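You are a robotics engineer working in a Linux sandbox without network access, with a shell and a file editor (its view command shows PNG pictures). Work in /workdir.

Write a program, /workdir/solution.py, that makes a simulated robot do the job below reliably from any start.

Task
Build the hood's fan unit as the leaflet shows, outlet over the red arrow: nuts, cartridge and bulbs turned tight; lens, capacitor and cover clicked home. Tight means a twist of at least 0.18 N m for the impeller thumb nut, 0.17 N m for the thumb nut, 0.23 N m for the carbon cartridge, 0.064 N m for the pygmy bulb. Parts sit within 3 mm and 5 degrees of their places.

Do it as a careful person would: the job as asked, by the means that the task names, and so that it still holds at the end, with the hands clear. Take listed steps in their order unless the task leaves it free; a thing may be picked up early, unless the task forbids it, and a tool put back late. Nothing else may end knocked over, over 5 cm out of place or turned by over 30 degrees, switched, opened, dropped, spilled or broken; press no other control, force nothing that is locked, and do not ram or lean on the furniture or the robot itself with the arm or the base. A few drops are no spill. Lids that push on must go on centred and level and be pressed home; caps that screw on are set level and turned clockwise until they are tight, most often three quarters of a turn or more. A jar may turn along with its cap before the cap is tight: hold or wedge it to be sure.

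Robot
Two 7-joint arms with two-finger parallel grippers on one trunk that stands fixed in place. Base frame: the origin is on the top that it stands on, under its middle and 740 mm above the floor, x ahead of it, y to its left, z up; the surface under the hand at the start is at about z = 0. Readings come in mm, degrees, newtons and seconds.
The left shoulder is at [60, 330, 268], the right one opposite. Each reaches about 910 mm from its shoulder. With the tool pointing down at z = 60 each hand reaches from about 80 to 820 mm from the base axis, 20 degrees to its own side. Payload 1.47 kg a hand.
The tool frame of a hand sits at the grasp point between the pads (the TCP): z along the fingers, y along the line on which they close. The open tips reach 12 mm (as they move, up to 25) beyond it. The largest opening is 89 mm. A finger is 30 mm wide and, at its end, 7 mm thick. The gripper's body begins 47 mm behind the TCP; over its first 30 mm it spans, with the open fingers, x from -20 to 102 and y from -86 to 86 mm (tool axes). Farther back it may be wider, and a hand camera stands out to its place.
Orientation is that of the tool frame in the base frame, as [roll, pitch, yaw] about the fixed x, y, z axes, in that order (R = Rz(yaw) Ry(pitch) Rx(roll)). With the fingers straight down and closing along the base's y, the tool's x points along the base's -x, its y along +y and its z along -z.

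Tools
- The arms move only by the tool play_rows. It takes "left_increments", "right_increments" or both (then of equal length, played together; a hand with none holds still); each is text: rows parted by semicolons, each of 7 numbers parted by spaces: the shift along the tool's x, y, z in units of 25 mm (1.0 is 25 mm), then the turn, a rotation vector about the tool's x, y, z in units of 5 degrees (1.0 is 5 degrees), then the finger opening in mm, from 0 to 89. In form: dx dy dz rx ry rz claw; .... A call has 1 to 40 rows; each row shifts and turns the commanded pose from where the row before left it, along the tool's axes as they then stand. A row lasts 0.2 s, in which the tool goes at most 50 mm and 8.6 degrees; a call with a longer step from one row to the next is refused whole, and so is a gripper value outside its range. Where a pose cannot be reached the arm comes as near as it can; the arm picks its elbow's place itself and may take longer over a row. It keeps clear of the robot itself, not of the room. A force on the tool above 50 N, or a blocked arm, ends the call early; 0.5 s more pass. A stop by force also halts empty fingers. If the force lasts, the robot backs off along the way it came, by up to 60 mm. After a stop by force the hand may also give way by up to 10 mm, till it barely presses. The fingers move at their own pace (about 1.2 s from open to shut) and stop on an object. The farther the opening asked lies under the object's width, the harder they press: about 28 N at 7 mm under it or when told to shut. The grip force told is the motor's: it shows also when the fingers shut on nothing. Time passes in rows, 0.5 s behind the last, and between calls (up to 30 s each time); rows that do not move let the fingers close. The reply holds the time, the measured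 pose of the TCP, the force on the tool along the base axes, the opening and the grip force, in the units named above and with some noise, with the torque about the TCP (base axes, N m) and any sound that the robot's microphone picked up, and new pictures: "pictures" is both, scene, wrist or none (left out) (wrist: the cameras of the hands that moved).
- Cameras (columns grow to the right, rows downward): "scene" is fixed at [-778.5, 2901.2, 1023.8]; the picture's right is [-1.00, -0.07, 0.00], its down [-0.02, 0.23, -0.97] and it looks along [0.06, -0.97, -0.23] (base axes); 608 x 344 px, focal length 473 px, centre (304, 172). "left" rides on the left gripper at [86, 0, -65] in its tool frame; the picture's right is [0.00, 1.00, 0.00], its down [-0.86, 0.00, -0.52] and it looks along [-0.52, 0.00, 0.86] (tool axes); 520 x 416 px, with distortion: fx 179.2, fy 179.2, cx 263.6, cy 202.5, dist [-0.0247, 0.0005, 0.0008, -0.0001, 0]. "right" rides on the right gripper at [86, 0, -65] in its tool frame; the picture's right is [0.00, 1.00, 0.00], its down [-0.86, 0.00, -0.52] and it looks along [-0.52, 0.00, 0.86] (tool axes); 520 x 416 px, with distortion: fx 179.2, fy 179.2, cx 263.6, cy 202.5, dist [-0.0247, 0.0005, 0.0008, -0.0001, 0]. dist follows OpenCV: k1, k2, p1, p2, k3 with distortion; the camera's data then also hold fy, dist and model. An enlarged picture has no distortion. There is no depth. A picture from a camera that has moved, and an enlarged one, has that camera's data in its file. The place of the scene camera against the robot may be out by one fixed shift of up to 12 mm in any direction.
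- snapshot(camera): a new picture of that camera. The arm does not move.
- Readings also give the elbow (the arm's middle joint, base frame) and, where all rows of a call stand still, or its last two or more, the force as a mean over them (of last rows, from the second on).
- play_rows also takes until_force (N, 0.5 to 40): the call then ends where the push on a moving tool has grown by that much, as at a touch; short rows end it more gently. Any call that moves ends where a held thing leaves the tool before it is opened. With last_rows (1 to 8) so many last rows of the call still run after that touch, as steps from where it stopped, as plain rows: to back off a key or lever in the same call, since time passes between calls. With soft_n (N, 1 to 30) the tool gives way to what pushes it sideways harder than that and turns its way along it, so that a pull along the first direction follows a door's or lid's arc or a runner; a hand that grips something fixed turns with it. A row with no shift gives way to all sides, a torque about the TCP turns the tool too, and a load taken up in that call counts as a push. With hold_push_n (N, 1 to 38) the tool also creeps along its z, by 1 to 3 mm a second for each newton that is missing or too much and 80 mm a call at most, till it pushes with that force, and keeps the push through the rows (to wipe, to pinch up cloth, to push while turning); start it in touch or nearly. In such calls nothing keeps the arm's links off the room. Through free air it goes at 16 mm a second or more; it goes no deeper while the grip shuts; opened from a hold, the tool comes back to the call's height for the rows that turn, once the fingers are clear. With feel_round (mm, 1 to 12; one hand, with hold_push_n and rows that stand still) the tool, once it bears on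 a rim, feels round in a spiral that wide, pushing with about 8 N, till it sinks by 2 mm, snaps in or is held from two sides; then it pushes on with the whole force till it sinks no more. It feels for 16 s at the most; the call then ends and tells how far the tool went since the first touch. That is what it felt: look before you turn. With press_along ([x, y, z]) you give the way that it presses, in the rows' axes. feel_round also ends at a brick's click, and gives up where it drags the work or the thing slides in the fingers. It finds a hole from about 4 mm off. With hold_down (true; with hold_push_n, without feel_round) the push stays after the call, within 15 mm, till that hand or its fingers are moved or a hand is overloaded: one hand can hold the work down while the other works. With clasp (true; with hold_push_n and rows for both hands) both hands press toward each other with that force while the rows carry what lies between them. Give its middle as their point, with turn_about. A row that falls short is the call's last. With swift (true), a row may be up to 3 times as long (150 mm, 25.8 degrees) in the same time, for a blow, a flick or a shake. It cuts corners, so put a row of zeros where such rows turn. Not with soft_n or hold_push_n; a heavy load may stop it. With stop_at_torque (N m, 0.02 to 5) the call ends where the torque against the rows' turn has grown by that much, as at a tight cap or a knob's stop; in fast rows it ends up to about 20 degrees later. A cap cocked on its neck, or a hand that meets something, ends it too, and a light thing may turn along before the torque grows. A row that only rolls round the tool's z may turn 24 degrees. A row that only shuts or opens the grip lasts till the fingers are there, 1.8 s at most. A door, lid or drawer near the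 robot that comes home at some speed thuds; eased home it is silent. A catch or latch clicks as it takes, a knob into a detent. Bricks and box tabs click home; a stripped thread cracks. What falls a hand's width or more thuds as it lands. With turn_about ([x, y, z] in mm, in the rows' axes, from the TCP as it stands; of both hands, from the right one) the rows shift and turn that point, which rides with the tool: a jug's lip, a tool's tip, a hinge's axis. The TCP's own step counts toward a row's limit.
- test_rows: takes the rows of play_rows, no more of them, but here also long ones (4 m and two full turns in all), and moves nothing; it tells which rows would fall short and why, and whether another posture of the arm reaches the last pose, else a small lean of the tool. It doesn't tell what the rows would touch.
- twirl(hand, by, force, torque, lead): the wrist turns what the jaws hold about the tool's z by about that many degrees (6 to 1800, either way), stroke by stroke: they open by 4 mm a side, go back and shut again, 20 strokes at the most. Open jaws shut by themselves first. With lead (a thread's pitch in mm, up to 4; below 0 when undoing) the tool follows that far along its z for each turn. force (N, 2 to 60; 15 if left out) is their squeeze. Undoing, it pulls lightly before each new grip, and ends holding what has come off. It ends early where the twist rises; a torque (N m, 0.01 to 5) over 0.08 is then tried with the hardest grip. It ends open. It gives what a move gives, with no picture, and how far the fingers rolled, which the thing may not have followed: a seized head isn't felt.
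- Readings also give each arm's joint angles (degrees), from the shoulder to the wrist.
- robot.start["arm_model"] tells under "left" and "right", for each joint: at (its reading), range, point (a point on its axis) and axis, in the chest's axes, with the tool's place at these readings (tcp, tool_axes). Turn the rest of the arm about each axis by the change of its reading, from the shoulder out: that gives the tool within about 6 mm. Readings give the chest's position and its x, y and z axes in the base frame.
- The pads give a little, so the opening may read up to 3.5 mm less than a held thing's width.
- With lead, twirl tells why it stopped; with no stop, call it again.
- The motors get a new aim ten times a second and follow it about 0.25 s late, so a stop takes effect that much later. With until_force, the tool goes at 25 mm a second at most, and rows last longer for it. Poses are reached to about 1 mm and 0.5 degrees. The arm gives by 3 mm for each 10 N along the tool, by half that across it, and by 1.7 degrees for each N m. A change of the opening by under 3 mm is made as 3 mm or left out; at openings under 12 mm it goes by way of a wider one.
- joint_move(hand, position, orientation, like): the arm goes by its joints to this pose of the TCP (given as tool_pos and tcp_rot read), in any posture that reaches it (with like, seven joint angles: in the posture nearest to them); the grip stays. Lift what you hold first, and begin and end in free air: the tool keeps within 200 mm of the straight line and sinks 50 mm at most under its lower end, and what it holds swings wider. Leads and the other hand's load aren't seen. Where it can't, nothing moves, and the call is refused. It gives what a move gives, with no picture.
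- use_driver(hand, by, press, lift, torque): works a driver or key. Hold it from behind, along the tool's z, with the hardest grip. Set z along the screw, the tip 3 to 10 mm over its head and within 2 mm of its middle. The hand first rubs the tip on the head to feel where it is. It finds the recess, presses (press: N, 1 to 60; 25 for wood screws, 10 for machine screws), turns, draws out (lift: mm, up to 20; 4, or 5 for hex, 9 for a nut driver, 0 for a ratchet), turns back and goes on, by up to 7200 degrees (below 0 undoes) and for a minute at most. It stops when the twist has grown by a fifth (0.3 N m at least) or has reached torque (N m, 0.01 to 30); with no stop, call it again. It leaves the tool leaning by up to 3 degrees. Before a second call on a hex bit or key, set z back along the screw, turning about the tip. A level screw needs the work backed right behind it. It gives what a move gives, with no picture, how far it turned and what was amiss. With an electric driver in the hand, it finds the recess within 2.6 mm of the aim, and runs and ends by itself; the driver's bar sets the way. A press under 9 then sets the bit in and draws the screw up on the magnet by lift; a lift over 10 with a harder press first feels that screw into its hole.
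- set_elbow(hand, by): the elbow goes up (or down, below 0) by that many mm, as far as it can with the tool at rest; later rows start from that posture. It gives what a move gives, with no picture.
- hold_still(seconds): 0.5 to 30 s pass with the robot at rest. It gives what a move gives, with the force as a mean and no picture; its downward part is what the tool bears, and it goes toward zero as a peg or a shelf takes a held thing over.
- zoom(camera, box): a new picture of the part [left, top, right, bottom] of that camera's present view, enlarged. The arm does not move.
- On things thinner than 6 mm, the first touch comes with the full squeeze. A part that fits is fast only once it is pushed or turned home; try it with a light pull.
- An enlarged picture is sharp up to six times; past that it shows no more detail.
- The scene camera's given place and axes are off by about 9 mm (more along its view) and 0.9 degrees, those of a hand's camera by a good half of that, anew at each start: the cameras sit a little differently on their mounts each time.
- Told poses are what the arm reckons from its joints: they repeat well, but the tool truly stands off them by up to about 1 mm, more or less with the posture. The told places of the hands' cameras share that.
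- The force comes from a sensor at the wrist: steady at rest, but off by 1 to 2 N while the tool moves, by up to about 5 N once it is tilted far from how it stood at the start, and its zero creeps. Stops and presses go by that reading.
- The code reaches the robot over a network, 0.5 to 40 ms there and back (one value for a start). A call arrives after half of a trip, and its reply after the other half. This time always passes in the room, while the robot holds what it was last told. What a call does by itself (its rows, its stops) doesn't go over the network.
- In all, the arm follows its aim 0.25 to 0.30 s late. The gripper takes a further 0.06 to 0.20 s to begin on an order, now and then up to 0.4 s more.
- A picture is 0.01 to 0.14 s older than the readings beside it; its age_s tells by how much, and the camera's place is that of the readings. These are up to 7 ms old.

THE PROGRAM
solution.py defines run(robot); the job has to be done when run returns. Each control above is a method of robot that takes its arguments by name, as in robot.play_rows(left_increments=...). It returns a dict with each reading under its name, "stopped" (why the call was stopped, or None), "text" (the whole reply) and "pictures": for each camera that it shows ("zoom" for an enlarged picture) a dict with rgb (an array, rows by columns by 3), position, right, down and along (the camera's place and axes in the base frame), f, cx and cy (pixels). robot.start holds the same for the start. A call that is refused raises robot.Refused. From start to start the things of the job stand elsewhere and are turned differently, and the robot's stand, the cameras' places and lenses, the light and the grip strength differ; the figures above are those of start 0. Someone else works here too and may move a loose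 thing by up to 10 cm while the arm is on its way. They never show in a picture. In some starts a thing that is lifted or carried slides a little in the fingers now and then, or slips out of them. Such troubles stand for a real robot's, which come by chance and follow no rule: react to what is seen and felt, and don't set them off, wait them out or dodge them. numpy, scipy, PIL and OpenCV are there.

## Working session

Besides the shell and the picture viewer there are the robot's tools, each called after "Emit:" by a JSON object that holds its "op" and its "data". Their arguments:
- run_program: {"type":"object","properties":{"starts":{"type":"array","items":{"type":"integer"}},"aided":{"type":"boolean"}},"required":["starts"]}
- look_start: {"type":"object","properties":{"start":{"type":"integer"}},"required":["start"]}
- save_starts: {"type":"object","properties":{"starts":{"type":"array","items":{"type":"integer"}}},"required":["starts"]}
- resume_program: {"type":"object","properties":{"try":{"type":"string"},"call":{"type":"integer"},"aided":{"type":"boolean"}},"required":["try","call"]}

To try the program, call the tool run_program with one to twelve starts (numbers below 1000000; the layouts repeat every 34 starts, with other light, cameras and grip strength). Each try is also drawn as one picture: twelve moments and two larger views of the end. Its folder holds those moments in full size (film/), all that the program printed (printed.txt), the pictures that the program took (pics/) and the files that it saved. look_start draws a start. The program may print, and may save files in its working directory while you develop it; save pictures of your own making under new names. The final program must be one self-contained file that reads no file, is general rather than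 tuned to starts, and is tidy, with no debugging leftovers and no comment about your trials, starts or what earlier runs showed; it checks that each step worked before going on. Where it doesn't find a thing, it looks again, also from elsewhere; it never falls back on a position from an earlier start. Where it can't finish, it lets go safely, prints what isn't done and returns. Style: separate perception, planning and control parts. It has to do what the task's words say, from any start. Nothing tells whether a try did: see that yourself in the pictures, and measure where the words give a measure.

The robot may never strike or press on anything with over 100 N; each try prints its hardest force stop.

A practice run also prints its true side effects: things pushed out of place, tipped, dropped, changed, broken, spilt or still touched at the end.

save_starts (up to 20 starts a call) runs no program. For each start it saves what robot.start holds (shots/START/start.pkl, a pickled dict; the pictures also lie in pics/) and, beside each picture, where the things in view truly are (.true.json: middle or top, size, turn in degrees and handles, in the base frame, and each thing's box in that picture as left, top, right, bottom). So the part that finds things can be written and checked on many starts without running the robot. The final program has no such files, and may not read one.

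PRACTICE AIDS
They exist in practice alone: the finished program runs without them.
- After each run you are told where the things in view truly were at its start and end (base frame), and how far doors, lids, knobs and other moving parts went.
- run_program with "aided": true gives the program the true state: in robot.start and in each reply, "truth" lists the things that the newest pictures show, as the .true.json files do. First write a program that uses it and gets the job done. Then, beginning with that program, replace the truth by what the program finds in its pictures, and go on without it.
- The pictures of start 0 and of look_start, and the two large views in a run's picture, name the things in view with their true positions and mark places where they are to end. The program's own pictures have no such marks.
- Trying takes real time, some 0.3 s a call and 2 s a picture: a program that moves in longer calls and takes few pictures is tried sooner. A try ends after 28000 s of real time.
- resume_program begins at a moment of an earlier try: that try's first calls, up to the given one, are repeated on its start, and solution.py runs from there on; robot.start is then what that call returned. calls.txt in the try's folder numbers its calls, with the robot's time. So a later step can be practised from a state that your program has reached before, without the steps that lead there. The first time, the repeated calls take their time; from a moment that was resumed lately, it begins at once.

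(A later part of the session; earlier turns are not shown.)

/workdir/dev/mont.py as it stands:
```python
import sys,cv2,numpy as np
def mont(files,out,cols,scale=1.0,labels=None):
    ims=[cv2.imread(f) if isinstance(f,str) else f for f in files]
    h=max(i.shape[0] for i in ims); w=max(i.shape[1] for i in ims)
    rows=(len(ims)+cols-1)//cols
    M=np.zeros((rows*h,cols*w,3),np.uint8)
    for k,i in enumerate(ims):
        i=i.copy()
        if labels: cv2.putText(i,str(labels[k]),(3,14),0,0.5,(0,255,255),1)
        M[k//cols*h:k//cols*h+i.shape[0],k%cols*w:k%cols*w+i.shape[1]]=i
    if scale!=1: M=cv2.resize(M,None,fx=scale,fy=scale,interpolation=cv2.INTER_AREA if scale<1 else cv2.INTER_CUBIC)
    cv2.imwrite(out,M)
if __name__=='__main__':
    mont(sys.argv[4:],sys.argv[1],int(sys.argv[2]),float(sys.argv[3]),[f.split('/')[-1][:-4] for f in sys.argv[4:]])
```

```bash
cd /workdir; for r in 145 168; do echo "=== $r"; awk '/SAVED before grommet 1/{p=1} p' runs/038_start$r/printed.txt | grep -v "REFUSED\|no glide\|sighted \[\]" | cut -c1-190 | head -75; done
```

```text
=== 145
[90 76] #### SAVED before grommet 1 real 180 cpu 32 mem 372
[90 76] == grommet 1 left 1 0.012 0.009 True
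[97 115] confirm grommet [ 2.77 -3.75] 0.988 85 0.007
[101 120] confirm grommet [ 0.29 -0.1 ] 0.976 85 0.045
[103 123] gripped [-0.64 -0.13  0.3 ] 15.2 17.8 12.6 [ 0.  -0.2  0.4]
[104 123] confirm grommet [0.91 0.08] 0.87 46 0.042
[108 132] in hand [ 0.07 -0.05  0.01] [0.05 0.05 0.  ] 0.652 46
[109 132] plate [-0.03  1.4   1.25] [ 0.   -0.   -0.18] 0.944 976
[112 135] pushed 3 [ 0.36 -0.88 18.41] [-0.4  0.2  0.8]
[113 145] STOPPED stopped in row 3 (left hand): it sank and bears again, or is held from two sides; the commanded pose is now the measured one
[114 146] pushed 8 [-2.44 -0.78  9.71] [ 0.1 -0.4  0.7]
[115 154] STOPPED stopped in row 3 (left hand): it sank and bears again, or is held from two sides; the commanded pose is now the measured one
[116 156] pushed 8 [-3.44 -0.38  7.01] [ 0.  -0.1  0.9]
[124 168] pressed 8.0 [ 0.04 -0.31 -0.96] [-0.3  0.2  1.2] True
[128 170] on guide 0 [ 0.25 -0.52  0.26] 0.955 44
[128 170] fitted grommet 1 True True [ 0.25 -0.52  0.26]
[128 170] #### SAVED before grommet 2 real 290 cpu 40 mem 372
[128 170] == grommet 2 left 0 0.0 0.026 True
[131 178] confirm grommet [-0.13 -0.22] 0.976 84 0.0
[135 183] confirm grommet [-0.05  0.38] 0.94 84 0.0
[137 187] gripped [-0.69 -0.94 -0.1 ] 15.2 17.8 14.3 [ 0.  -0.3  0.3]
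[138 187] confirm grommet [-0.09  0.83] 0.844 45 0.065
[142 192] in hand [ 0.15  0.15 -0.13] [-0.37  1.04 -0.02] 0.8 45
[143 192] plate [-0.38 -0.71 -0.25] [-0.    0.    0.07] 0.936 749
[146 196] pushed 3 [ 0.05  0.1  18.82] [-0.3  0.1  0.9]
[147 201] STOPPED stopped in row 3 (left hand): it sank and bears again, or is held from two sides; the commanded pose is now the measured one
[148 202] pushed 8 [ 1.95  0.7  -1.38] [-0.3  0.3  2.8]
[152 204] on guide 0 [-0.29 -0.08  0.69] 0.977 43
[152 204] fitted grommet 2 True True [-0.29 -0.08  0.69]
[152 204] #### SAVED before grommet 3 real 336 cpu 45 mem 372
[152 204] == grommet 3 left 3 3.085 3.085 True
[155 211] confirm grommet [ 1.56 -3.91] 0.976 84 0.0
[157 215] confirm grommet [-0.71  0.65] 0.929 85 0.0
[159 219] gripped [ 0.81 -0.64 -0.01] 15.2 17.8 12.3 [0.  0.1 0.3]
[160 219] confirm grommet [-0.67  0.71] 0.867 45 0.065
[163 223] STOPPED stopped in row 10 (left hand): the held thing left the tool; the commanded pose is now the measured one
grommet 3: the left arm did not get through: stopped in row 10 (left hand): the held thing left the tool; the commanded pose is now the measured one
[181 245] plate match [ 1.82 -0.61] 0.917 3172
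[201 268] fallen [(0.53, [280.0, -77.0, 17.0], 44), (0.53, [280.0, -77.0, 17.0], 44), (0.49, [280.0, -78.0, 21.0], 34), (0.47, [281.0, -76.0, 21.0], 90), (0.46, [279.0, -76.0, 20.0], 25), (0
[201 268] confirm bulb holder [0.88 0.  ] 0.897 928 0.029
[201 268] confirm capacitor [-0.16 -0.13] 0.858 386 0.003
[201 268] confirm cover [-1.23  0.54] 0.921 598 0.012
[201 268] confirm grommet [-0.15  0.13] 0.752 234 0.153
[201 268] == grommet 3 left 6 10.459 9.145 True
[204 289] confirm grommet [ 1.25 -0.03] 0.606 71 0.082
[207 293] confirm grommet [0.85 0.3 ] 0.5 66 0.119
[209 296] gripped [-0.49 -0.96  0.17] 15.5 17.8 12.8 [-0.1 -0.3  0.3]
[210 296] confirm grommet [-0.56  0.1 ] 0.895 38 0.099
[214 300] in hand [ 0.24  0.15 -0.35] [-0.36  0.53 -0.17] 0.78 41
[215 300] plate [ 1.95 -0.59  0.41] [-0.    0.    0.23] 0.888 1361
[217 303] pushed 3 [ 0.72  0.48 20.45] [ 0.1 -0.2  0.3]
[218 309] STOPPED stopped in row 3 (left hand): it sank and bears again, or is held from two sides; the commanded pose is now the measured one
[219 310] pushed 8 [ 4.92  1.98 11.95] [ 0.  -0.3  0. ]
[221 325] pushed 8 [10.92  9.98 -0.45] [-0.7  1.4  5.3]
[225 328] on guide 0 [0. 0. 0.] 0.0 37
[225 328] on guide 4 [0. 0. 4.] 0.0 50
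[225 328] on guide 8 [-0.  0.  8.] 0.0 50
[225 328] on guide 12 [ 0.19 -0.03 11.77] 0.074 54
[225 328] on guide 16 [ 0.35 -0.06 15.41] 0.121 66
[225 328] on guide 20 [ 0.31 -0.07 19.58] 0.091 66
[225 328] fitted grommet 3 True False [10.02  9.5  -0.13]
grommet 3: the grommet isn't home
[243 348] plate match [-1.42 -0.19] 0.938 3355
[251 363] on guide 0 [0.05 0.02 2.62] 0.101 138
[251 363] on guide 4 [ 0.19 -0.17  2.97] 0.08 138
[251 363] on guide 8 [ 0.37 -0.21  7.92] 0.07 143
[251 363] on guide 12 [ 0.58  0.34 12.97] 0.176 170
[251 363] on guide 16 [ 0.47 -0.02 14.85] 0.147 170
[251 363] on guide 20 [ 0.43 -0.01 17.5 ] 0.1 170
[251 363] fitted grommet 3 True False [10.02  9.5  -0.13]
[271 384] fallen [(0.72, [370.0, -89.0, 21.0], 90), (0.72, [370.0, -89.0, 21.0], 90), (0.7, [370.0, -89.0, 24.0], 90), (0.67, [370.0, -89.0, 23.0], 90), (0.66, [370.0, -89.0, 24.0], 89), (0.
[271 384] confirm bulb holder [-0.25  0.9 ] 0.876 1053 0.032
[271 384] confirm capacitor [-0.37  0.11] 0.871 278 0.0
[271 384] confirm cover [-0.53  0.77] 0.889 576 0.017
[271 384] confirm grommet [ 0.07 -0.11] 0.969 195 0.095
=== 168
[121 151] #### SAVED before grommet 1 real 261 cpu 45 mem 363
[121 151] == grommet 1 left 1 7.739 0.008 True
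[126 170] confirm grommet [-1.44 -1.99] 1.0 85 0.022
[128 174] confirm grommet [-0.4   0.11] 0.976 85 0.052
[130 177] gripped [-0.14 -0.06 -0.1 ] 15.2 17.8 17.4 [0.2 0.3 0. ]
[131 177] confirm grommet [ 0.18 -0.53] 0.659 44 0.053
[135 187] in hand [-0.19 -0.01 -0.37] [-0.03  0.19  0.  ] 0.614 44
[136 187] plate [-0.72 -1.21  1.19] [-0.    0.    0.32] 0.845 812
[139 190] pushed 3 [ 0.96 -0.54 18.46] [0.1 0.6 0.5]
[140 194] STOPPED stopped in row 3 (left hand): it sank and bears again, or is held from two sides; the commanded pose is now the measured one
[141 195] pushed 8 [ 0.46  0.46 -1.14] [-0.9  2.3  4.6]
[145 198] on guide 0 [-0.41  0.1  -0.86] 0.976 41
[145 198] fitted grommet 1 True True [-0.41  0.1  -0.86]
[145 198] #### SAVED before grommet 2 real 315 cpu 49 mem 363
[145 198] == grommet 2 left 0 0.0 0.022 True
[148 204] confirm grommet [-0.71 -1.73] 1.0 84 0.0
[150 208] confirm grommet [-0.21  0.08] 0.988 84 0.007
[152 211] gripped [-0.67  0.24  0.1 ] 14.7 17.8 15.4 [0.  0.2 0. ]
[153 211] confirm grommet [ 0.37 -0.58] 0.733 45 0.065
[156 218] STOPPED stopped in row 19 (left hand): the held thing left the tool; the commanded pose is now the measured one
grommet 2: the left arm did not get through: stopped in row 19 (left hand): the held thing left the tool; the commanded pose is now the measured one
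[175 236] plate match [0.59 0.84] 0.976 3190
[193 247] fallen [(0.59, [249.0, -230.0, 20.0], 25), (0.59, [249.0, -230.0, 20.0], 25), (0.57, [249.0, -229.0, 18.0], 23), (0.55, [250.0, -228.0, 20.0], 25), (0.49, [249.0, -229.0, 21.0], 90
[193 247] confirm capacitor [-0.15 -0.18] 0.948 382 0.0
[193 247] confirm grommet [ 0.01 -0.06] 0.793 242 0.174
[193 247] == grommet 2 left 3 6.435 3.02 True
[199 269] confirm grommet [-0.75 -1.9 ] 0.471 85 0.067
[202 273] confirm grommet [-1.12 -0.49] 0.561 82 0.06
[205 277] gripped [-0.04 -0.04  0.11] 15.7 17.8 14.8 [-0.3  0.3 -0.2]
[206 277] confirm grommet [ 0.24 -0.52] 0.408 49 0.02
[210 284] in hand [-0.08  0.04 -0.73] [-0.17 -0.88  0.04] 0.375 48
[210 284] in hand [ 1.12  0.05 -2.12] [-0.22 -1.06  0.06] 0.417 48
[211 284] plate [-0.88  0.37 -1.08] [ 0.   -0.   -0.03] 0.938 722
[213 286] pushed 3 [ 0.54  0.07 24.45] [0.  0.7 1.1]
[214 288] STOPPED stopped in row 3 (left hand): the held thing left the tool; the commanded pose is now the measured one
[215 290] pushed 8 [ 1.84 -1.53 23.95] [1.  0.3 2.4]
grommet 2: the grommet slipped out
[236 317] plate match [1.43 0.43] 0.886 3140
[256 336] fallen [(0.82, [227.0, -222.0, 21.0], 90), (0.82, [227.0, -222.0, 21.0], 90), (0.79, [227.0, -222.0, 21.0], 90), (0.77, [227.0, -222.0, 20.0], 91), (0.77, [227.0, -222.0, 20.0], 91
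[256 336] confirm capacitor [0.07 0.45] 0.966 328 0.0
[256 336] confirm grommet [0.02 0.02] 0.953 148 0.167
[256 336] == grommet 2 right 0 0.002 11.693 True
[259 354] confirm grommet [-1.48  2.76] 0.988 85 0.0
[263 360] confirm grommet [ 0.42 -0.13] 0.976 84 0.0
[265 363] gripped [-0.3  -0.37 -0.1 ] 15.2 17.8 15.8 [ 0.1 -0.1 -0.3]
[266 363] confirm grommet [0.76 0.66] 0.667 45 0.075
[270 373] in hand [-0.38 -0.02  0.18] [-0.05  0.86  0.01] 0.63 46
[271 373] plate [0.7  0.93 0.75] [ 0.   -0.   -0.36] 0.908 904
[275 379] pushed 3 [-0.34 -0.31 23.64] [ 0.2  0.2 -0.4]
[277 394] pushed 8 [-0.34 -0.01 20.64] [ 0.  -0.1 -0.1]
[279 409] pushed 8 [ 2.96  2.79 20.44] [ 0.  -0.1 -0.4]
grommet 2: the right arm did not get through: out of reach
[284 416] HEARD ['heard: thud']
[284 416] STOPPED stopped in row 10 (right hand): the held thing left the tool; the commanded pose is now the measured one
grommet 2: the right arm did not get through: stopped in row 10 (right hand): the held thing left the tool; the commanded pose is now the measured one
[298 423] plate match [0.51 0.51] 0.973 3077
[322 459] fallen [(0.68, [188.0, -41.0, 9.0], 90), (0.68, [188.0, -41.0, 9.0], 90), (0.64, [187.0, -41.0, 9.0], 90), (0.63, [192.0, -38.0, 14.0], 92), (0.62, [188.0, -41.0, 10.0], 91), (0.6,
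[322 459] confirm motor [-1.51  1.81] 0.766 999 0.053
[322 459] confirm bulb [-0.9  -0.08] 0.775 293 0.124
[322 459] confirm grommet [ 1.56 -1.52] 0.82 139 0.092
[322 459] confirm grommet [ 0.06 -0.01] 0.789 237 0.229
grommet 2: there is no way to take the grommet
[348 507] fallen [(0.65, [190.0, -37.0, 9.0], 90), (0.65, [190.0, -37.0, 9.0], 90), (0.63, [190.0, -37.0, 9.0], 90), (0.6, [190.0, -37.0, 10.0], 89), (0.58, [189.0, -36.0, 7.0], 75), (0.57, 
[348 507] confirm impeller [-0.33  2.35] 0.847 967 0.027
[348 507] confirm motor [0.51 0.34] 0.855 1148 0.073
[348 507] confirm grommet [-1.1   1.35] 0.914 210 0.169
[348 507] confirm grommet [ 0.06 -0.21] 0.842 177 0.16
grommet 2: there is no way to take the grommet
[366 528] fallen [(0.78, [190.0, -37.0, 9.0], 90), (0.78, [190.0, -37.0, 9.0], 90), (0.76, [190.0, -37.0, 8.0], 90), (0.53, [189.0, -36.0, 8.0], 25), (0.53, [189.0, -36.0, 4.0], 174), (0.53,
[366 528] confirm impeller [-0.06  0.05] 0.993 860 0.009
[366 528] confirm motor [-0.11  0.11] 0.886 1101 0.041
[366 528] confirm grommet [-0.3   0.19] 0.948 213 0.163
[366 528] confirm grommet [0.02 0.01] 0.973 188 0.058
grommet 2: there is no way to take the grommet
[389 572] fallen [(0.67, [189.0, -38.0, 6.0], 90), (0.67, [189.0, -38.0, 6.0], 90), (0.62, [190.0, -37.0, 9.0], 90), (0.55, [190.0, -36.0, 11.0], 89), (0.48, [190.0, -35.0, 14.0], 92), (0.46
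```

```bash
cd /workdir; for r in 140 142 144 148 149 159; do echo "=== $r"; grep -B3 "^[a-zA-Z]" runs/038_start$r/printed.txt | grep -v "REFUSED\|no glide\|sighted \[\]" | cut -c1-220 | head -60; done
```

```text
=== 140
[621 901] turned 4.748 True 0.12 [ 1.3 -0.3 -4.8]
[625 905] on guide 0 [ 0.19 -0.08  0.48] 0.991 108
[625 905] fitted thumb nut 2 False True [ 0.19 -0.08  0.48]
thumb nut 2: the thumb nut isn't home
--
[956 1434] pushed 3 [0.55 1.74 6.4 ] [0.1 0.1 0.9]
[957 1435] pushed 8 [0.65 1.64 5.4 ] [-0.3  0.4  0.2]
[959 1454] pushed 8 [-2.35  0.54 -0.4 ] [ 0.   5.8 13.2]
lens: the left arm did not get through: out of reach
lens: the left arm did not get through: out of reach
--
[1003 1514] on guide 68 [-0.51  0.33 72.57] 0.477 470
[1003 1514] fitted lens True True [ 1.71  0.48 -0.75]
The fan unit is built.
=== 142
[131 176] pushed 8 [ 0.03  0.44 12.12] [-0.1  0.   0.8]
[132 186] STOPPED stopped in row 3 (left hand): it sank and bears again, or is held from two sides; the commanded pose is now the measured one
[133 187] pushed 8 [-1.77 -0.16 10.92] [-0.1  0.   0.8]
grommet 1: the grommet doesn't go in
--
[453 730] test_rows (row 6: the arm would meet the robot's body; short by 35.0 mm and 0.0 degrees; another posture of the arm reaches the last pose)
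thumb nut 1: the right arm found no way down
--
[477 775] test_rows (row 8: the arm would meet the robot's body; short by 37.0 mm and 0.0 degrees; another posture of the arm reaches the last pose)
thumb nut 1: the left arm found no way down
--
[504 820] test_rows (row 8: the arm would meet the robot's body; short by 34.0 mm and 0.0 degrees; another posture of the arm reaches the last pose)
thumb nut 1: the left arm found no way down
--
[527 845] == thumb nut 1 right 5 19.757 6.009 True
[530 869] confirm thumb nut [-0.24  0.97] 0.972 109 0.0
thumb nut 1: the right arm did not get through: out of reach
--
thumb nut 1: the right arm found no way
--
[1187 1894] pressed 30.0 [ 0.37  0.2  -0.86] [-0.9 -1.7  0.8] True
[1191 1897] on guide 0 [-0.62 -0.55 -2.1 ] 0.929 336
[1191 1897] fitted lens True True [-0.62 -0.55 -2.1 ]
The fan unit is built.
=== 144
[795 1235] pressed 30.0 [ 0.76  0.56 -0.45] [0.4 0.3 0.6] True
[799 1238] on guide 0 [-0.39  0.01 -1.65] 0.779 320
[799 1238] fitted lens True True [-0.39  0.01 -1.65]
The fan unit is built.
=== 148
[823 1303] test_rows (row 7: the arm would meet the robot's body; short by 19.0 mm and 0.0 degrees; no clear posture reaches the last pose from here; it does with the tool
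capacitor: the left arm found no way down
--
[946 1514] pressed 30.0 [0.46 0.28 0.22] [ 0.2 -0.8  0.3] True
[950 1517] on guide 0 [ 0.5   0.97 -0.93] 0.929 419
[950 1517] fitted lens True True [ 0.5   0.97 -0.93]
The fan unit is built.
=== 149
[90 76] == grommet 1 right 0 2.724 0.008 True
[93 103] confirm grommet [0.69 0.11] 1.0 84 0.0
[96 107] confirm grommet [-0.61  0.26] 0.036 84 1.0
grommet 1: the grommet isn't where it was
--
[844 1287] on guide 0 [ 0.11  0.36 -0.46] 0.884 368
[844 1287] fitted lens True True [ 0.11  0.36 -0.46]
The fan unit is built.
=== 159
[359 573] on guide 16 [-0.64 -0.1  16.4 ] 0.268 355
[359 573] on guide 20 [ 0.2  -0.15 19.7 ] 0.285 354
[359 573] fitted guard True False [8.07 3.92 1.45]
guard: the guard isn't home
--
[669 1057] turned 4.559 True 0.2 [0.1 0.9 0.3]
[673 1060] on guide 0 [-0.1   0.02 -0.06] 1.0 108
[673 1060] fitted thumb nut 2 False True [-0.1   0.02 -0.06]
thumb nut 2: the thumb nut isn't home
--
[990 1531] test_rows (row 7: the arm would meet the other arm; short by 25.0 mm and 0.0 degrees; another posture of the arm reaches the last pose)
cover: the right arm found no way down
--
[1019 1576] test_rows (row 7: the arm would meet the other arm; short by 25.0 mm and 0.0 degrees; another posture of the arm reaches the last pose)
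cover: the right arm found no way down
--
[1101 1700] gripped [-0.14  0.14  0.31] 24.8 24.8 27.0 [-1.1  0.5  0.2]
[1102 1700] confirm capacitor [-0.04 -0.79] 0.762 63 0.052
[1103 1703] STOPPED stopped in row 7 (left hand): the held thing left the tool; the commanded pose is now the measured one
capacitor: the capacitor slipped out
--
[1200 1857] on guide 0 [ 0.01 -0.03 -1.79] 1.084 332
[1200 1857] fitted lens True True [ 0.01 -0.03 -1.79]
The fan unit is built.
```

```bash
cd /workdir; ls runs/038_start145/f_c02[0-1]*grommet* runs/038_start168/f_c0[12]*grommet* | head -40 | tr '\n' ' '; python dev/mont.py v/a.png 3 0.8 runs/038_start145/f_c0204*grommet* runs/038_start145/f_c0207*grommet* runs/038_start145/f_c0214*grommet* runs/038_start168/f_c0199*grommet* runs/038_start168/f_c0202*grommet* runs/038_start168/f_c0210*grommet*; cat dev/off.py; cat src/a_geometry.py | sed -n 30,266p
```

```text
runs/038_start145/f_c0204_018_grommet.jpg runs/038_start145/f_c0207_019_grommet.jpg runs/038_start145/f_c0210_020_grommet.jpg runs/038_start145/f_c0214_021_grommet.jpg runs/038_start168/f_c0126_001_grommet.jpg runs/038_start168/f_c0128_002_grommet.jpg runs/038_start168/f_c0131_003_grommet.jpg runs/038_start168/f_c0135_004_grommet.jpg runs/038_start168/f_c0145_007_grommet.jpg runs/038_start168/f_c0148_008_grommet.jpg runs/038_start168/f_c0150_009_grommet.jpg runs/038_start168/f_c0153_010_grommet.jpg runs/038_start168/f_c0199_011_grommet.jpg runs/038_start168/f_c0202_012_grommet.jpg runs/038_start168/f_c0206_013_grommet.jpg runs/038_start168/f_c0210_014_grommet.jpg runs/038_start168/f_c0210_015_grommet.jpg runs/038_start168/f_c0259_018_grommet.jpg runs/038_start168/f_c0263_019_grommet.jpg runs/038_start168/f_c0266_020_grommet.jpg runs/038_start168/f_c0270_021_grommet.jpg """offline helpers: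 load pictures of a run with the saved state"""
import dbg,sol,json,glob,os,re
from dbg import *
dbg.SAVE[0]=False
def state(run,call=None):
    calls=sorted(int(re.findall(r'(\d+).pkl',f)[0]) for f in glob.glob('/workdir/runs/%s/state_*.pkl'%run))
    c=max(x for x in calls if call is None or x<=call)
    return dbg.restore(None,run,c)
def pic(run,n,job,hand):
    b='/workdir/runs/%s/pics/%03d_zoom'%(run,n)
    d=json.load(open(b+'.json')); d['rgb']=cv2.imread(b+'.png')[...,::-1].copy()
    return Picture(d,job.pilot.arms[hand].eye,list(job.planner.fixtures))
def nums(run): return sorted(int(os.path.basename(f).split('_')[0]) for f in glob.glob('/workdir/runs/%s/pics/*_zoom.json'%run))
def near(run,point,dist):
    out=[]
    for n in nums(run):
        d=json.load(open('/workdir/runs/%s/pics/%03d_zoom.json'%(run,n)))
        v=np.array(point)-d['position']
        if np.linalg.norm(v)<dist:
            l=np.array([d['right'],d['down'],d['along']])@v
            u=l[:2]/l[2]*d['f']+[d['cx'],d['cy']]
            if l[2]>0 and 100<u[0]<420 and 80<u[1]<340: out.append(n)
    return out
    result = np.eye(4)
    result[:3, 3] = position
    if rotation is not None:
        result[:3, :3] = rotation
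    return result


def shift(x=0.0, y=0.0, z=0.0):
    return pose((x, y, z))


def turn(axis, angle):
    """The pose turned by `angle` about `axis` through the origin."""
    x, y, z = unit(axis)
    k = np.array([[0, -z, y], [z, 0, -x], [-y, x, 0]])
    a = np.radians(angle)
    return pose(rotation=np.eye(3) + np.sin(a) * k + (1 - np.cos(a)) * k @ k)


def twist(vector):
    """The pose for a shift (first three numbers) and a rotation vector (last three)."""
    result = turn(vector[3:], np.linalg.norm(vector[3:]))
    result[:3, 3] = vector[:3]
    return result


def rotation_vector(frame):
    return Rotation.from_matrix(frame[:3, :3]).as_rotvec(degrees=True)


def inverse(frame):
    return pose(-frame[:3, :3].T @ frame[:3, 3], frame[:3, :3].T)


def apply(frame, points):
    return np.asarray(points, float) @ frame[:3, :3].T + frame[:3, 3]


def heading(vector):
    return np.degrees(np.arctan2(vector[1], vector[0]))


def angle_between(a, b):
    return np.degrees(np.arccos(np.clip(unit(a) @ unit(b), -1, 1)))


def polar(radius, angle):
    return radius * np.cos(np.radians(angle)), radius * np.sin(np.radians(angle))


def sample_count(length):
    return int(np.clip(length / 1.5, 3, 90))


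def line(a, b):
    """Points and tangents along a straight edge."""
    a, b = np.array(a, float), np.array(b, float)
    n = sample_count(np.linalg.norm(b - a))
    return a + (np.arange(n)[:, None] + 0.5) / n * (b - a), np.tile(unit(b - a), (n, 1))


def circle(x, y, z, radius, span=(0, 360)):
    """Points and tangents along a level circle or arc."""
    n = sample_count(max(np.radians(span[1] - span[0]) * radius, 24))
    a = np.radians(span[0] + (np.arange(n) + 0.5) / n * (span[1] - span[0]))
    points = np.stack([x + radius * np.cos(a), y + radius * np.sin(a), np.full(n, z)], 1)
    return points, np.stack([-np.sin(a), np.cos(a), np.zeros(n)], 1)


def outline(corners):
    return [line(a, b) for a, b in zip(corners, [*corners[1:], corners[0]])]


def prism_distance(across, along):
    return np.hypot(np.maximum(across, 0), np.maximum(along, 0)) + np.minimum(np.maximum(across, along), 0)


class Round:
    """An upright cylinder, cone or tube, or a sector of one.

    `rims` names the rims that show as edges: top, bottom, and the same for the bore in capitals.
    """

    def __init__(self, radius, z0, z1, at=(0, 0), bore=0.0, top=None, span=(0, 360), rims="tbT"):
        self.radius, self.z0, self.z1, self.at = radius, z0, z1, np.array(at, float)
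        self.bore, self.top, self.span, self.rims = bore, radius if top is None else top, span, rims

    def distance(self, points):
        dx, dy, z = points[..., 0] - self.at[0], points[..., 1] - self.at[1], points[..., 2]
        r = np.hypot(dx, dy)
        slope = (self.top - self.radius) / (self.z1 - self.z0)
        across = (r - self.radius - slope * (np.clip(z, self.z0, self.z1) - self.z0)) / np.hypot(1, slope)
        if self.bore:
            across = np.maximum(across, self.bore - r)
        if self.span != (0, 360):
            off = np.abs(wrap(np.degrees(np.arctan2(dy, dx)) - np.mean(self.span))) - np.ptp(self.span) / 2
            across = np.maximum(across, r * np.sin(np.radians(np.clip(off, -90, 90))))
        return prism_distance(across, np.maximum(self.z0 - z, z - self.z1))

    def edges(self, eye):
        rims = {"t": (self.z1, self.top), "b": (self.z0, self.radius),
                "T": (self.z1, self.bore), "B": (self.z0, self.bore)}
        found = [circle(*self.at, *rims[key], self.span) for key in self.rims if rims[key][1]]
        slope = (self.top - self.radius) / (self.z1 - self.z0)
        ratio = (self.radius + slope * (eye[2] - self.z0)) / max(np.linalg.norm(eye[:2] - self.at), 1e-6)
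        if abs(ratio) < 1 and self.z1 - self.z0 > 3.5:
            for side in (-1, 1):
                a = heading(eye[:2] - self.at) + side * np.degrees(np.arccos(ratio))
                if (a - self.span[0]) % 360 <= np.ptp(self.span):
                    found.append(line([*(self.at + polar(self.radius, a)), self.z0],
                                      [*(self.at + polar(self.top, a)), self.z1]))
        return found

    def bounds(self):
        r = max(self.radius, self.top)
        return [*(self.at - r), self.z0], [*(self.at + r), self.z1]


class Scroll:
    """An upright wall whose outer radius changes evenly with the angle."""

    def __init__(self, span, radii, thickness, height):
        self.span, self.radii, self.thickness, self.height = span, radii, thickness, height

    def radius(self, angle):
        return np.interp(angle, self.span, self.radii)

    def distance(self, points):
        r, middle = np.hypot(points[..., 0], points[..., 1]), np.mean(self.span)
        off = wrap(np.degrees(np.arctan2(points[..., 1], points[..., 0])) - middle)
        across = np.abs(r - self.radius(middle + off) + self.thickness / 2) - self.thickness / 2
        beyond = r * np.sin(np.radians(np.clip(np.abs(off) - np.ptp(self.span) / 2, -90, 90)))
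        return prism_distance(np.maximum(across, beyond), np.abs(points[..., 2] - self.height / 2) - self.height / 2)

    def edges(self, eye):
        angles, found = np.linspace(*self.span, 130), []
        for inset, z in itertools.product((0, self.thickness), (0, self.height)):
            points = np.stack([*polar(self.radius(angles) - inset, angles), np.full(len(angles), z)], 1)
            found.append((points, unit(np.gradient(points, axis=0))))
        return found

    def bounds(self):
        r = max(self.radii)
        return [-r, -r, 0], [r, r, self.height]


class Block:
    """A box. `rims` names the edges that show: top, bottom and vertical."""

    def __init__(self, size, z0, z1, at=(0, 0), yaw=0.0, rims="tbv"):
        self.half = np.array([size[0], size[1], z1 - z0]) / 2
        self.frame = shift(*at, (z0 + z1) / 2) @ turn(Z, yaw)
        self.back, self.rims = inverse(self.frame), rims

    def distance(self, points):
        d = np.abs(apply(self.back, points)) - self.half
        return prism_distance(prism_distance(d[..., 0], d[..., 1]), d[..., 2])

    def corners(self, level):
        return apply(self.frame, np.array([[1, 1, level], [-1, 1, level], [-1, -1, level], [1, -1, level]]) * self.half)

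    def edges(self, eye):
        top, bottom = self.corners(1), self.corners(-1)
        kinds = {"t": outline(top), "b": outline(bottom), "v": [line(a, b) for a, b in zip(top, bottom)]}
        return [edge for key in self.rims for edge in kinds[key]]

    def bounds(self):
        corners = np.r_[self.corners(1), self.corners(-1)]
        return corners.min(0), corners.max(0)


class Hull:
    """The convex hull of some corners. Its distance errs on the near side."""

    def __init__(self, corners):
        self.corners = np.array(corners, float)
        self.planes = np.unique(ConvexHull(self.corners).equations.round(6), axis=0)

    def distance(self, points):
        return (self.planes[:, :3] @ points.T + self.planes[:, 3:]).max(0)

    def edges(self, eye):
        return []

    def bounds(self):
        return self.corners.min(0), self.corners.max(0)


class Shape:
    """A union of solids, with flat marks on it. A clear shape hides nothing."""

    def __init__(self, solids, marks=(), clear=False):
        self.solids, self.marks, self.clear = list(solids), list(marks), clear
        bounds = np.array([solid.bounds() for solid in self.solids])
        self.low, self.high = bounds[:, 0].min(0), bounds[:, 1].max(0)
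        self.middle = (self.low + self.high) / 2
        self.reach = np.linalg.norm(self.high - self.low) / 2

    def distance(self, points):
        return np.min([solid.distance(points) for solid in self.solids], axis=0)

    @cached_property
    def surface(self):
        """Points all over the surface, a few millimetres apart."""
        found = []
        for solid in self.solids:
            low, high = np.array(solid.bounds(), float)
            step = np.clip(np.sort(high - low)[1] / 30, 2.5, 7.0)
            axes = [np.linspace(a, b, int((b - a) / step) + 2) for a, b in zip(low, high)]
            grid = np.stack(np.meshgrid(*axes), -1).reshape(-1, 3)
            grid = grid[np.abs(solid.distance(grid)) < 0.55 * step]
            slope = np.stack([solid.distance(grid + 0.1 * e) - solid.distance(grid - 0.1 * e) for e in (X, Y, Z)], 1)
            found.append(grid - solid.distance(grid)[:, None] * unit(slope))
        points = np.concatenate(found)
        return points[self.distance(points) > -1.0]

    def edges(self, eye):
        found = [edge for solid in self.solids for edge in solid.edges(eye)] + self.marks
        return np.concatenate([e[0] for e in found]), np.concatenate([e[1] for e in found])

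    def hides(self, points, eye, margin=-0.15):
        """Whether the shape, grown by `margin`, stands between each point and the eye."""
        rays = unit(eye - points)
        nearest = np.einsum("ij,ij->i", self.middle - points, rays)
        miss = np.linalg.norm(points + rays * nearest[:, None] - self.middle, axis=1)
        along = np.maximum(nearest - self.reach - abs(margin), 0.5)
        end = np.minimum(nearest + self.reach + abs(margin), np.linalg.norm(eye - points, axis=1))
        hidden = np.zeros(len(points), bool)
        live = np.flatnonzero((miss < self.reach + abs(margin)) & (along < end))
        for step in range(60):
            if not len(live):
                break
            gap = self.distance(points[live] + rays[live] * along[live, None]) - margin
            hidden[live[gap < 0]] = True
            along[live] += np.maximum(gap, 0.5 + 0.05 * step)
            live = live[(gap >= 0) & (along[live] < end[live])]
        return hidden
```

View /workdir/v/a.png

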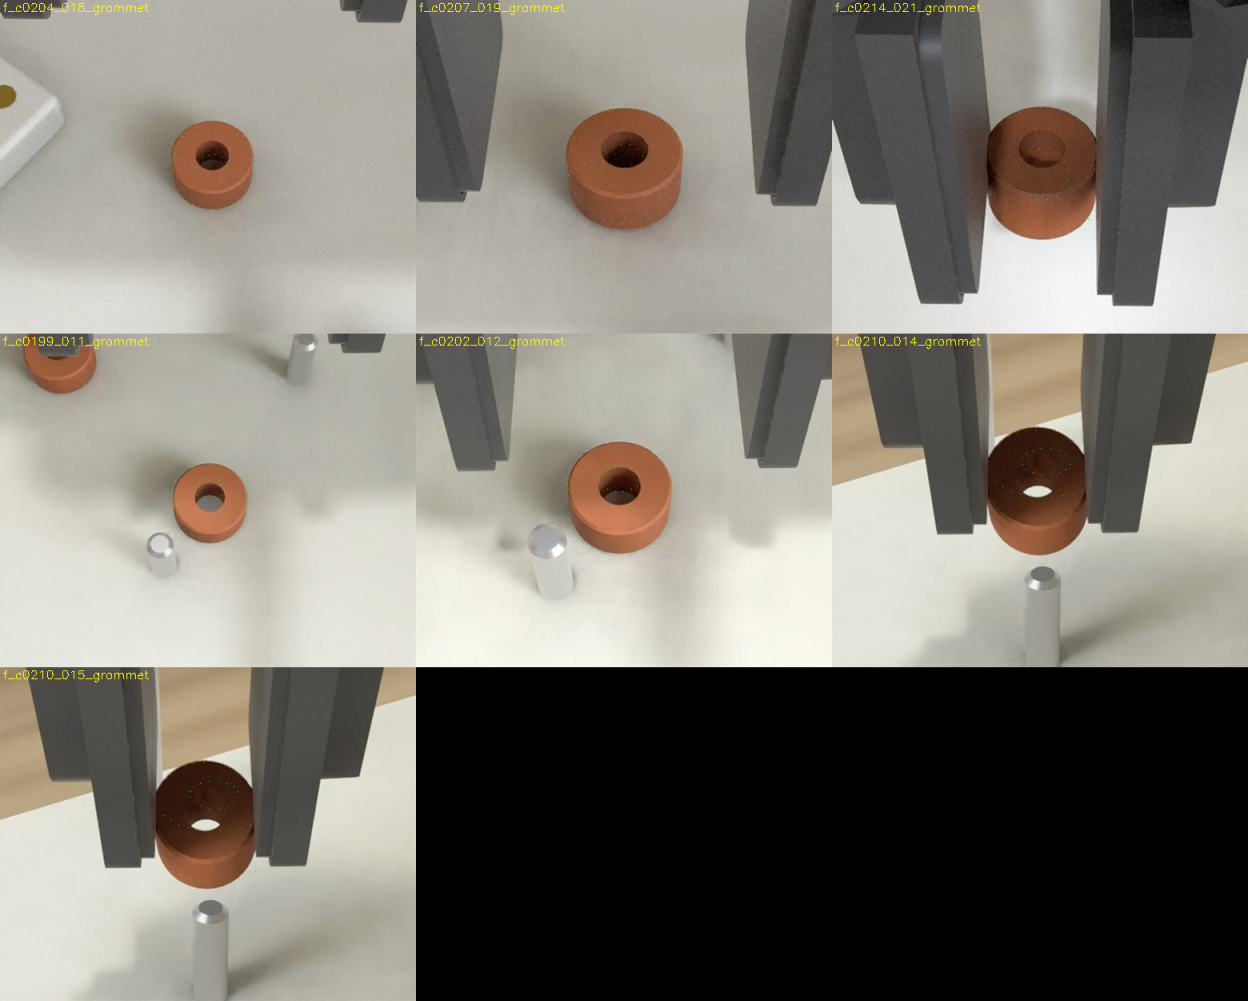

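```bash
cd /workdir; awk '/SAVED before thumb nut 1/{p=1} /SAVED before thumb nut 2/{p=0} p' runs/038_start142/printed.txt | grep -v "sighted \[\]\|turned\|measured\|stroke\|confirm [^t]" | cut -c1-210 | head -70; cat src/d_kinematics.py
```

```text
[448 714] #### SAVED before thumb nut 1 real 1042 cpu 73 mem 361
[448 714] == thumb nut 1 right 5 12.604 6.009 True
[449 714] test_rows (row 14: the arm would meet the robot's body; short by 35.0 mm and 0.0 degrees; another posture of the arm reaches the last pose)
[449 714] no glide False
[453 730] test_rows (row 6: the arm would meet the robot's body; short by 35.0 mm and 0.0 degrees; another posture of the arm reaches the last pose)
[453 730] no glide False
thumb nut 1: the right arm found no way down
[473 751] confirm thumb nut [1.27 0.55] 0.968 313 0.255
[473 751] confirm thumb nut [-0.44  1.06] 0.955 286 0.127
[473 751] == thumb nut 1 left 5 12.762 6.007 True
[474 769] no glide True
[474 769] REFUSED joint_move was refused: it found no way there; nothing moved
[477 775] test_rows (row 8: the arm would meet the robot's body; short by 37.0 mm and 0.0 degrees; another posture of the arm reaches the last pose)
[477 775] no glide False
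thumb nut 1: the left arm found no way down
[479 776] REFUSED joint_move was refused: it found no way there; nothing moved
[481 783] no glide True
[500 799] confirm thumb nut [-0.03  0.29] 0.974 313 0.265
[500 799] confirm thumb nut [-0.18  0.33] 0.93 287 0.154
[500 799] == thumb nut 1 left 5 19.742 6.007 True
[501 814] no glide True
[501 814] REFUSED joint_move was refused: it found no way there; nothing moved
[504 820] test_rows (row 8: the arm would meet the robot's body; short by 34.0 mm and 0.0 degrees; another posture of the arm reaches the last pose)
[504 820] no glide False
thumb nut 1: the left arm found no way down
[506 823] REFUSED joint_move was refused: it found no way there; nothing moved
[508 829] no glide True
[527 845] fallen [(0.77, [155.0, -339.0, 8.0], 0), (0.77, [155.0, -339.0, 8.0], 0), (0.72, [156.0, -339.0, 9.0], 3), (0.7, [157.0, -339.0, 10.0], 8), (0.7, [156.0, -339.0, 10.0], 5), (0.67, [156.0, -339.0, 14.0
[527 845] confirm thumb nut [ 0.23 -0.08] 0.968 313 0.262
[527 845] confirm thumb nut [0.04 0.01] 0.93 287 0.154
[527 845] == thumb nut 1 right 5 19.757 6.009 True
[530 869] confirm thumb nut [-0.24  0.97] 0.972 109 0.0
thumb nut 1: the right arm did not get through: out of reach
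[551 888] fallen [(0.74, [155.0, -339.0, 8.0], 0), (0.74, [155.0, -339.0, 8.0], 0), (0.72, [156.0, -339.0, 9.0], 9), (0.7, [156.0, -339.0, 9.0], 6), (0.69, [157.0, -339.0, 9.0], 12), (0.68, [156.0, -340.0, 9.0]
[551 888] confirm thumb nut [-0.35  0.01] 0.965 314 0.279
[551 888] confirm thumb nut [0.05 0.01] 0.921 291 0.169
[551 888] == thumb nut 1 right 10 16.089 14.125 True
[554 911] confirm thumb nut [1.11 1.11] 0.989 91 0.162
[557 916] confirm thumb nut [-0.06 -0.35] 1.0 92 0.125
[559 919] gripped [0.37 0.18 0.48] 24.5 25 21.9 [0.7 0.  0.1]
[560 919] confirm thumb nut [-0.03  0.35] 1.0 70 0.036
[562 921] test_rows (row 1: the arm would meet the robot's body; short by 13.0 mm and 0.0 degrees; another posture of the arm reaches the last pose)
[562 921] no glide False
[562 921] no glide True
[563 922] REFUSED joint_move was refused: it found no way there; nothing moved
[563 922] REFUSED joint_move was refused: it found no way there; nothing moved
[563 922] REFUSED joint_move was refused: it found no way there; nothing moved
thumb nut 1: the right arm found no way
[564 922] test_rows (row 1: the arm would meet the robot's body; short by 30.0 mm and 0.0 degrees; another posture of the arm reaches the last pose)
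[565 922] test_rows (row 1: the arm would meet the robot's body; short by 29.0 mm and 0.0 degrees; another posture of the arm reaches the last pose)
[568 924] test_rows (row 20: the arm is stretched; short by 7.0 mm and 4.0 degrees; another posture of the arm reaches the last pose)
[568 924] no glide False
[569 924] test_rows (row 19: joint 1, 2 at its end (1 is at the shoulder); short by 1.0 mm and 12.0 degrees; another posture of the arm reaches the last pose)
[569 924] no glide False
[570 929] REFUSED joint_move was refused: it found no way there; nothing moved
[575 939] in hand [-0.73  0.15  1.25] [-0.3  -0.2   0.02] 0.986 71
[577 943] set down 0.907
[592 952] plate match [-1.51 -0.08] 0.881 3441
[598 956] REFUSED joint_move was refused: it found no way there; nothing moved
[600 963] no glide True
[613 973] fallen [(0.82, [389.0, 201.0, 8.0], 0), (0.82, [389.0, 201.0, 8.0], 0), (0.79, [388.0, 203.0, 10.0], 15), (0.78, [389.0, 201.0, 9.0], 5), (0.78, [389.0, 200.0, 9.0], 1), (0.77, [389.0, 201.0, 9.0], 6)
[613 973] confirm thumb nut [-0.01  0.01] 0.912 283 0.029
[613 973] == thumb nut 1 right 1 0.0 0.011 True
[614 989] no glide True
[614 989] REFUSED joint_move was refused: it found no way there; nothing moved
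[619 999] confirm thumb nut [0.93 0.32] 1.0 108 0.0
[621 1002] confirm thumb nut [0.15 0.2 ] 0.991 108 0.0
[623 1006] gripped [ 0.26 -0.54 -0.09] 24.8 25 24.6 [ 0.7 -0.2 -0.5]
[624 1006] confirm thumb nut [ 0.53 -0.61] 0.961 76 0.075
[628 1014] in hand [0.52 0.   0.38] [-0.06  1.18  0.  ] 0.974 76


# =============================================================================
# Planning: postures of an arm
# =============================================================================

def rotations(axis, angles):
    """Rotation matrices about one axis for an array of angles."""
    k = np.cross(np.eye(3), axis)
    a = np.radians(angles)[..., None, None]
    return np.eye(3) + np.sin(a) * k + (1 - np.cos(a)) * (k @ k)


def angle_about(axis, source, target):
    """The angle about `axis` that takes `source` nearest to `target`."""
    across = np.sum(source * target, -1) - (source @ axis) * (target @ axis)
    return np.degrees(np.arctan2(np.cross(source, target) @ axis, across))


def two_turns(first, second, source, target, branch):
    """The angles about two square axes, `second` applied first, that take `source` to `target`."""
    a, b = target @ first, source @ second
    rest = np.sum(source * source, -1) - a ** 2 - b ** 2
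    between = (a[..., None] * first + b[..., None] * second
               + (branch * np.sqrt(np.maximum(rest, 0)))[..., None] * np.cross(first, second))
    return angle_about(first, between, target), angle_about(second, source, between), rest > -1e-9


def rotate(matrices, vectors):
    return (matrices @ np.asarray(vectors)[..., None])[..., 0]


class Kinematics:
    """An arm with a ball shoulder, an elbow and a wrist whose last axis is set off.

    The wrist is only ever bent one way, since the joints have hardly a way into the other postures or out of them.
    """

    def __init__(self, model, chest):
        self.at, self.limits = np.array(model["at"]), np.array(model["range"])
        self.points, self.axes = apply(chest, model["point"]), unit(np.array(model["axis"]) @ chest[:3, :3].T)
        self.tool = chest @ pose(model["tcp"], np.array(model["tool_axes"]).T)
        self.shoulder, self.limits[5, 0] = self.points[1], 0
        self.wrist_turns = np.arange(self.limits[6, 0] + 5, self.limits[6, 1] - 4, 2.5)

    def joint_points(self, joints):
        """A point on each joint's axis, and last the tool's pose."""
        frame, points = pose(), []
        for point, axis, angle in zip(self.points, self.axes, joints - self.at):
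            points.append(apply(frame, point))
            frame = frame @ pose(point) @ turn(axis, angle) @ pose(-point)
        return np.array(points), frame @ self.tool

    def links(self, joints):
        """Points along the middle of the upper arm, with the bulge at its shoulder, and of the forearm."""
        def chain(*knots):
            return np.concatenate([np.linspace(a, b, int(np.linalg.norm(b - a) / 30) + 2) for a, b in zip(knots, knots[1:])])

        points, tool = self.joint_points(joints)
        bulge = rotations(self.axes[0], joints[0] - self.at[0]) @ self.axes[1] * np.sign(self.axes[0, 2])
        upper = chain(points[1], points[1] + 75 * bulge, (points[1] + points[2]) / 2 + 60 * bulge, points[2], points[1])
        return upper, chain(points[3], points[4], apply(tool, [0, 0, -235]))

    def postures(self, tools, like=None):
        """For each pose of the tool: the easiest joint angles, or those most `like` some, and their cost."""
        a, at, shoulder, elbow, wrist = self.axes, self.at, self.shoulder, self.points[3], self.points[4]
        motion = (np.asarray(tools) @ inverse(self.tool))[:, None, None]
        last = rotations(a[6], at[6] - self.wrist_turns)[:, None]
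        hand = motion[..., :3, :3] @ last
        centre = rotate(motion[..., :3, :3], self.points[6] + last @ (wrist - self.points[6])) + motion[..., :3, 3]

        upper, fore = shoulder - elbow, wrist - elbow
        radii = np.linalg.norm(np.cross([upper, fore], a[3]), axis=1)
        span = np.sum((centre - shoulder) ** 2, -1) - ((fore - upper) @ a[3]) ** 2
        cosine = (radii @ radii - span) / (2 * radii.prod())
        folded = angle_about(a[3], fore, upper)
        bend = folded - np.sign(folded) * np.degrees(np.arccos(np.clip(cosine, -1, 1)))
        forearm = rotations(a[3], bend)

        from_hand = rotate(np.swapaxes(hand, -1, -2), shoulder - centre)
        from_forearm = rotate(np.swapaxes(forearm, -1, -2), upper) - fore
        roll, nod, met = two_turns(a[4], a[5], from_hand, from_forearm, np.array([-1.0, 1.0]))
        upper_arm = hand @ np.swapaxes(forearm @ rotations(a[4], roll) @ rotations(a[5], nod), -1, -2)

        options = []
        for branch in (-1.0, 1.0):
            swing, lift, _ = two_turns(a[0], a[1], a[2], upper_arm @ a[2], branch)
            rest = np.swapaxes(rotations(a[0], swing) @ rotations(a[1], lift), -1, -2) @ upper_arm
            spin = angle_about(a[2], a[3], rest @ a[3])
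            changes = np.broadcast_arrays(swing, lift, spin, bend, roll, nod, (self.wrist_turns - at[6])[:, None])
            options.append(np.stack(changes, -1))
        middle = self.limits.mean(1)
        joints = middle + wrap(np.stack(options, -2) + at - middle)

        margin = np.minimum(joints - self.limits[:, 0], self.limits[:, 1] - joints)
        reached = (met & (np.abs(cosine) < 0.995))[..., None] & (margin > 4).all(-1)
        elbow_lean = np.abs(upper_arm @ a[3])[..., 2:]
        cost = (np.sum(np.maximum(1 - margin / 25, 0) ** 2, -1) * 4 + 6 * elbow_lean ** 2
                + (joints[..., 2] / 120) ** 2 + (joints[..., 4] / 100) ** 2
                + 40 * np.maximum(-cosine - 0.85, 0)[..., None])
        cost = np.where(reached, cost, np.inf).reshape(len(tools), -1)
        joints = joints.reshape(len(tools), -1, 7)
        unlike = 0 if like is None else np.sum(((joints - like) / 30) ** 2, -1)
        best = np.arange(len(tools)), (cost + unlike).argmin(1)
        return joints[best], cost[best]
```

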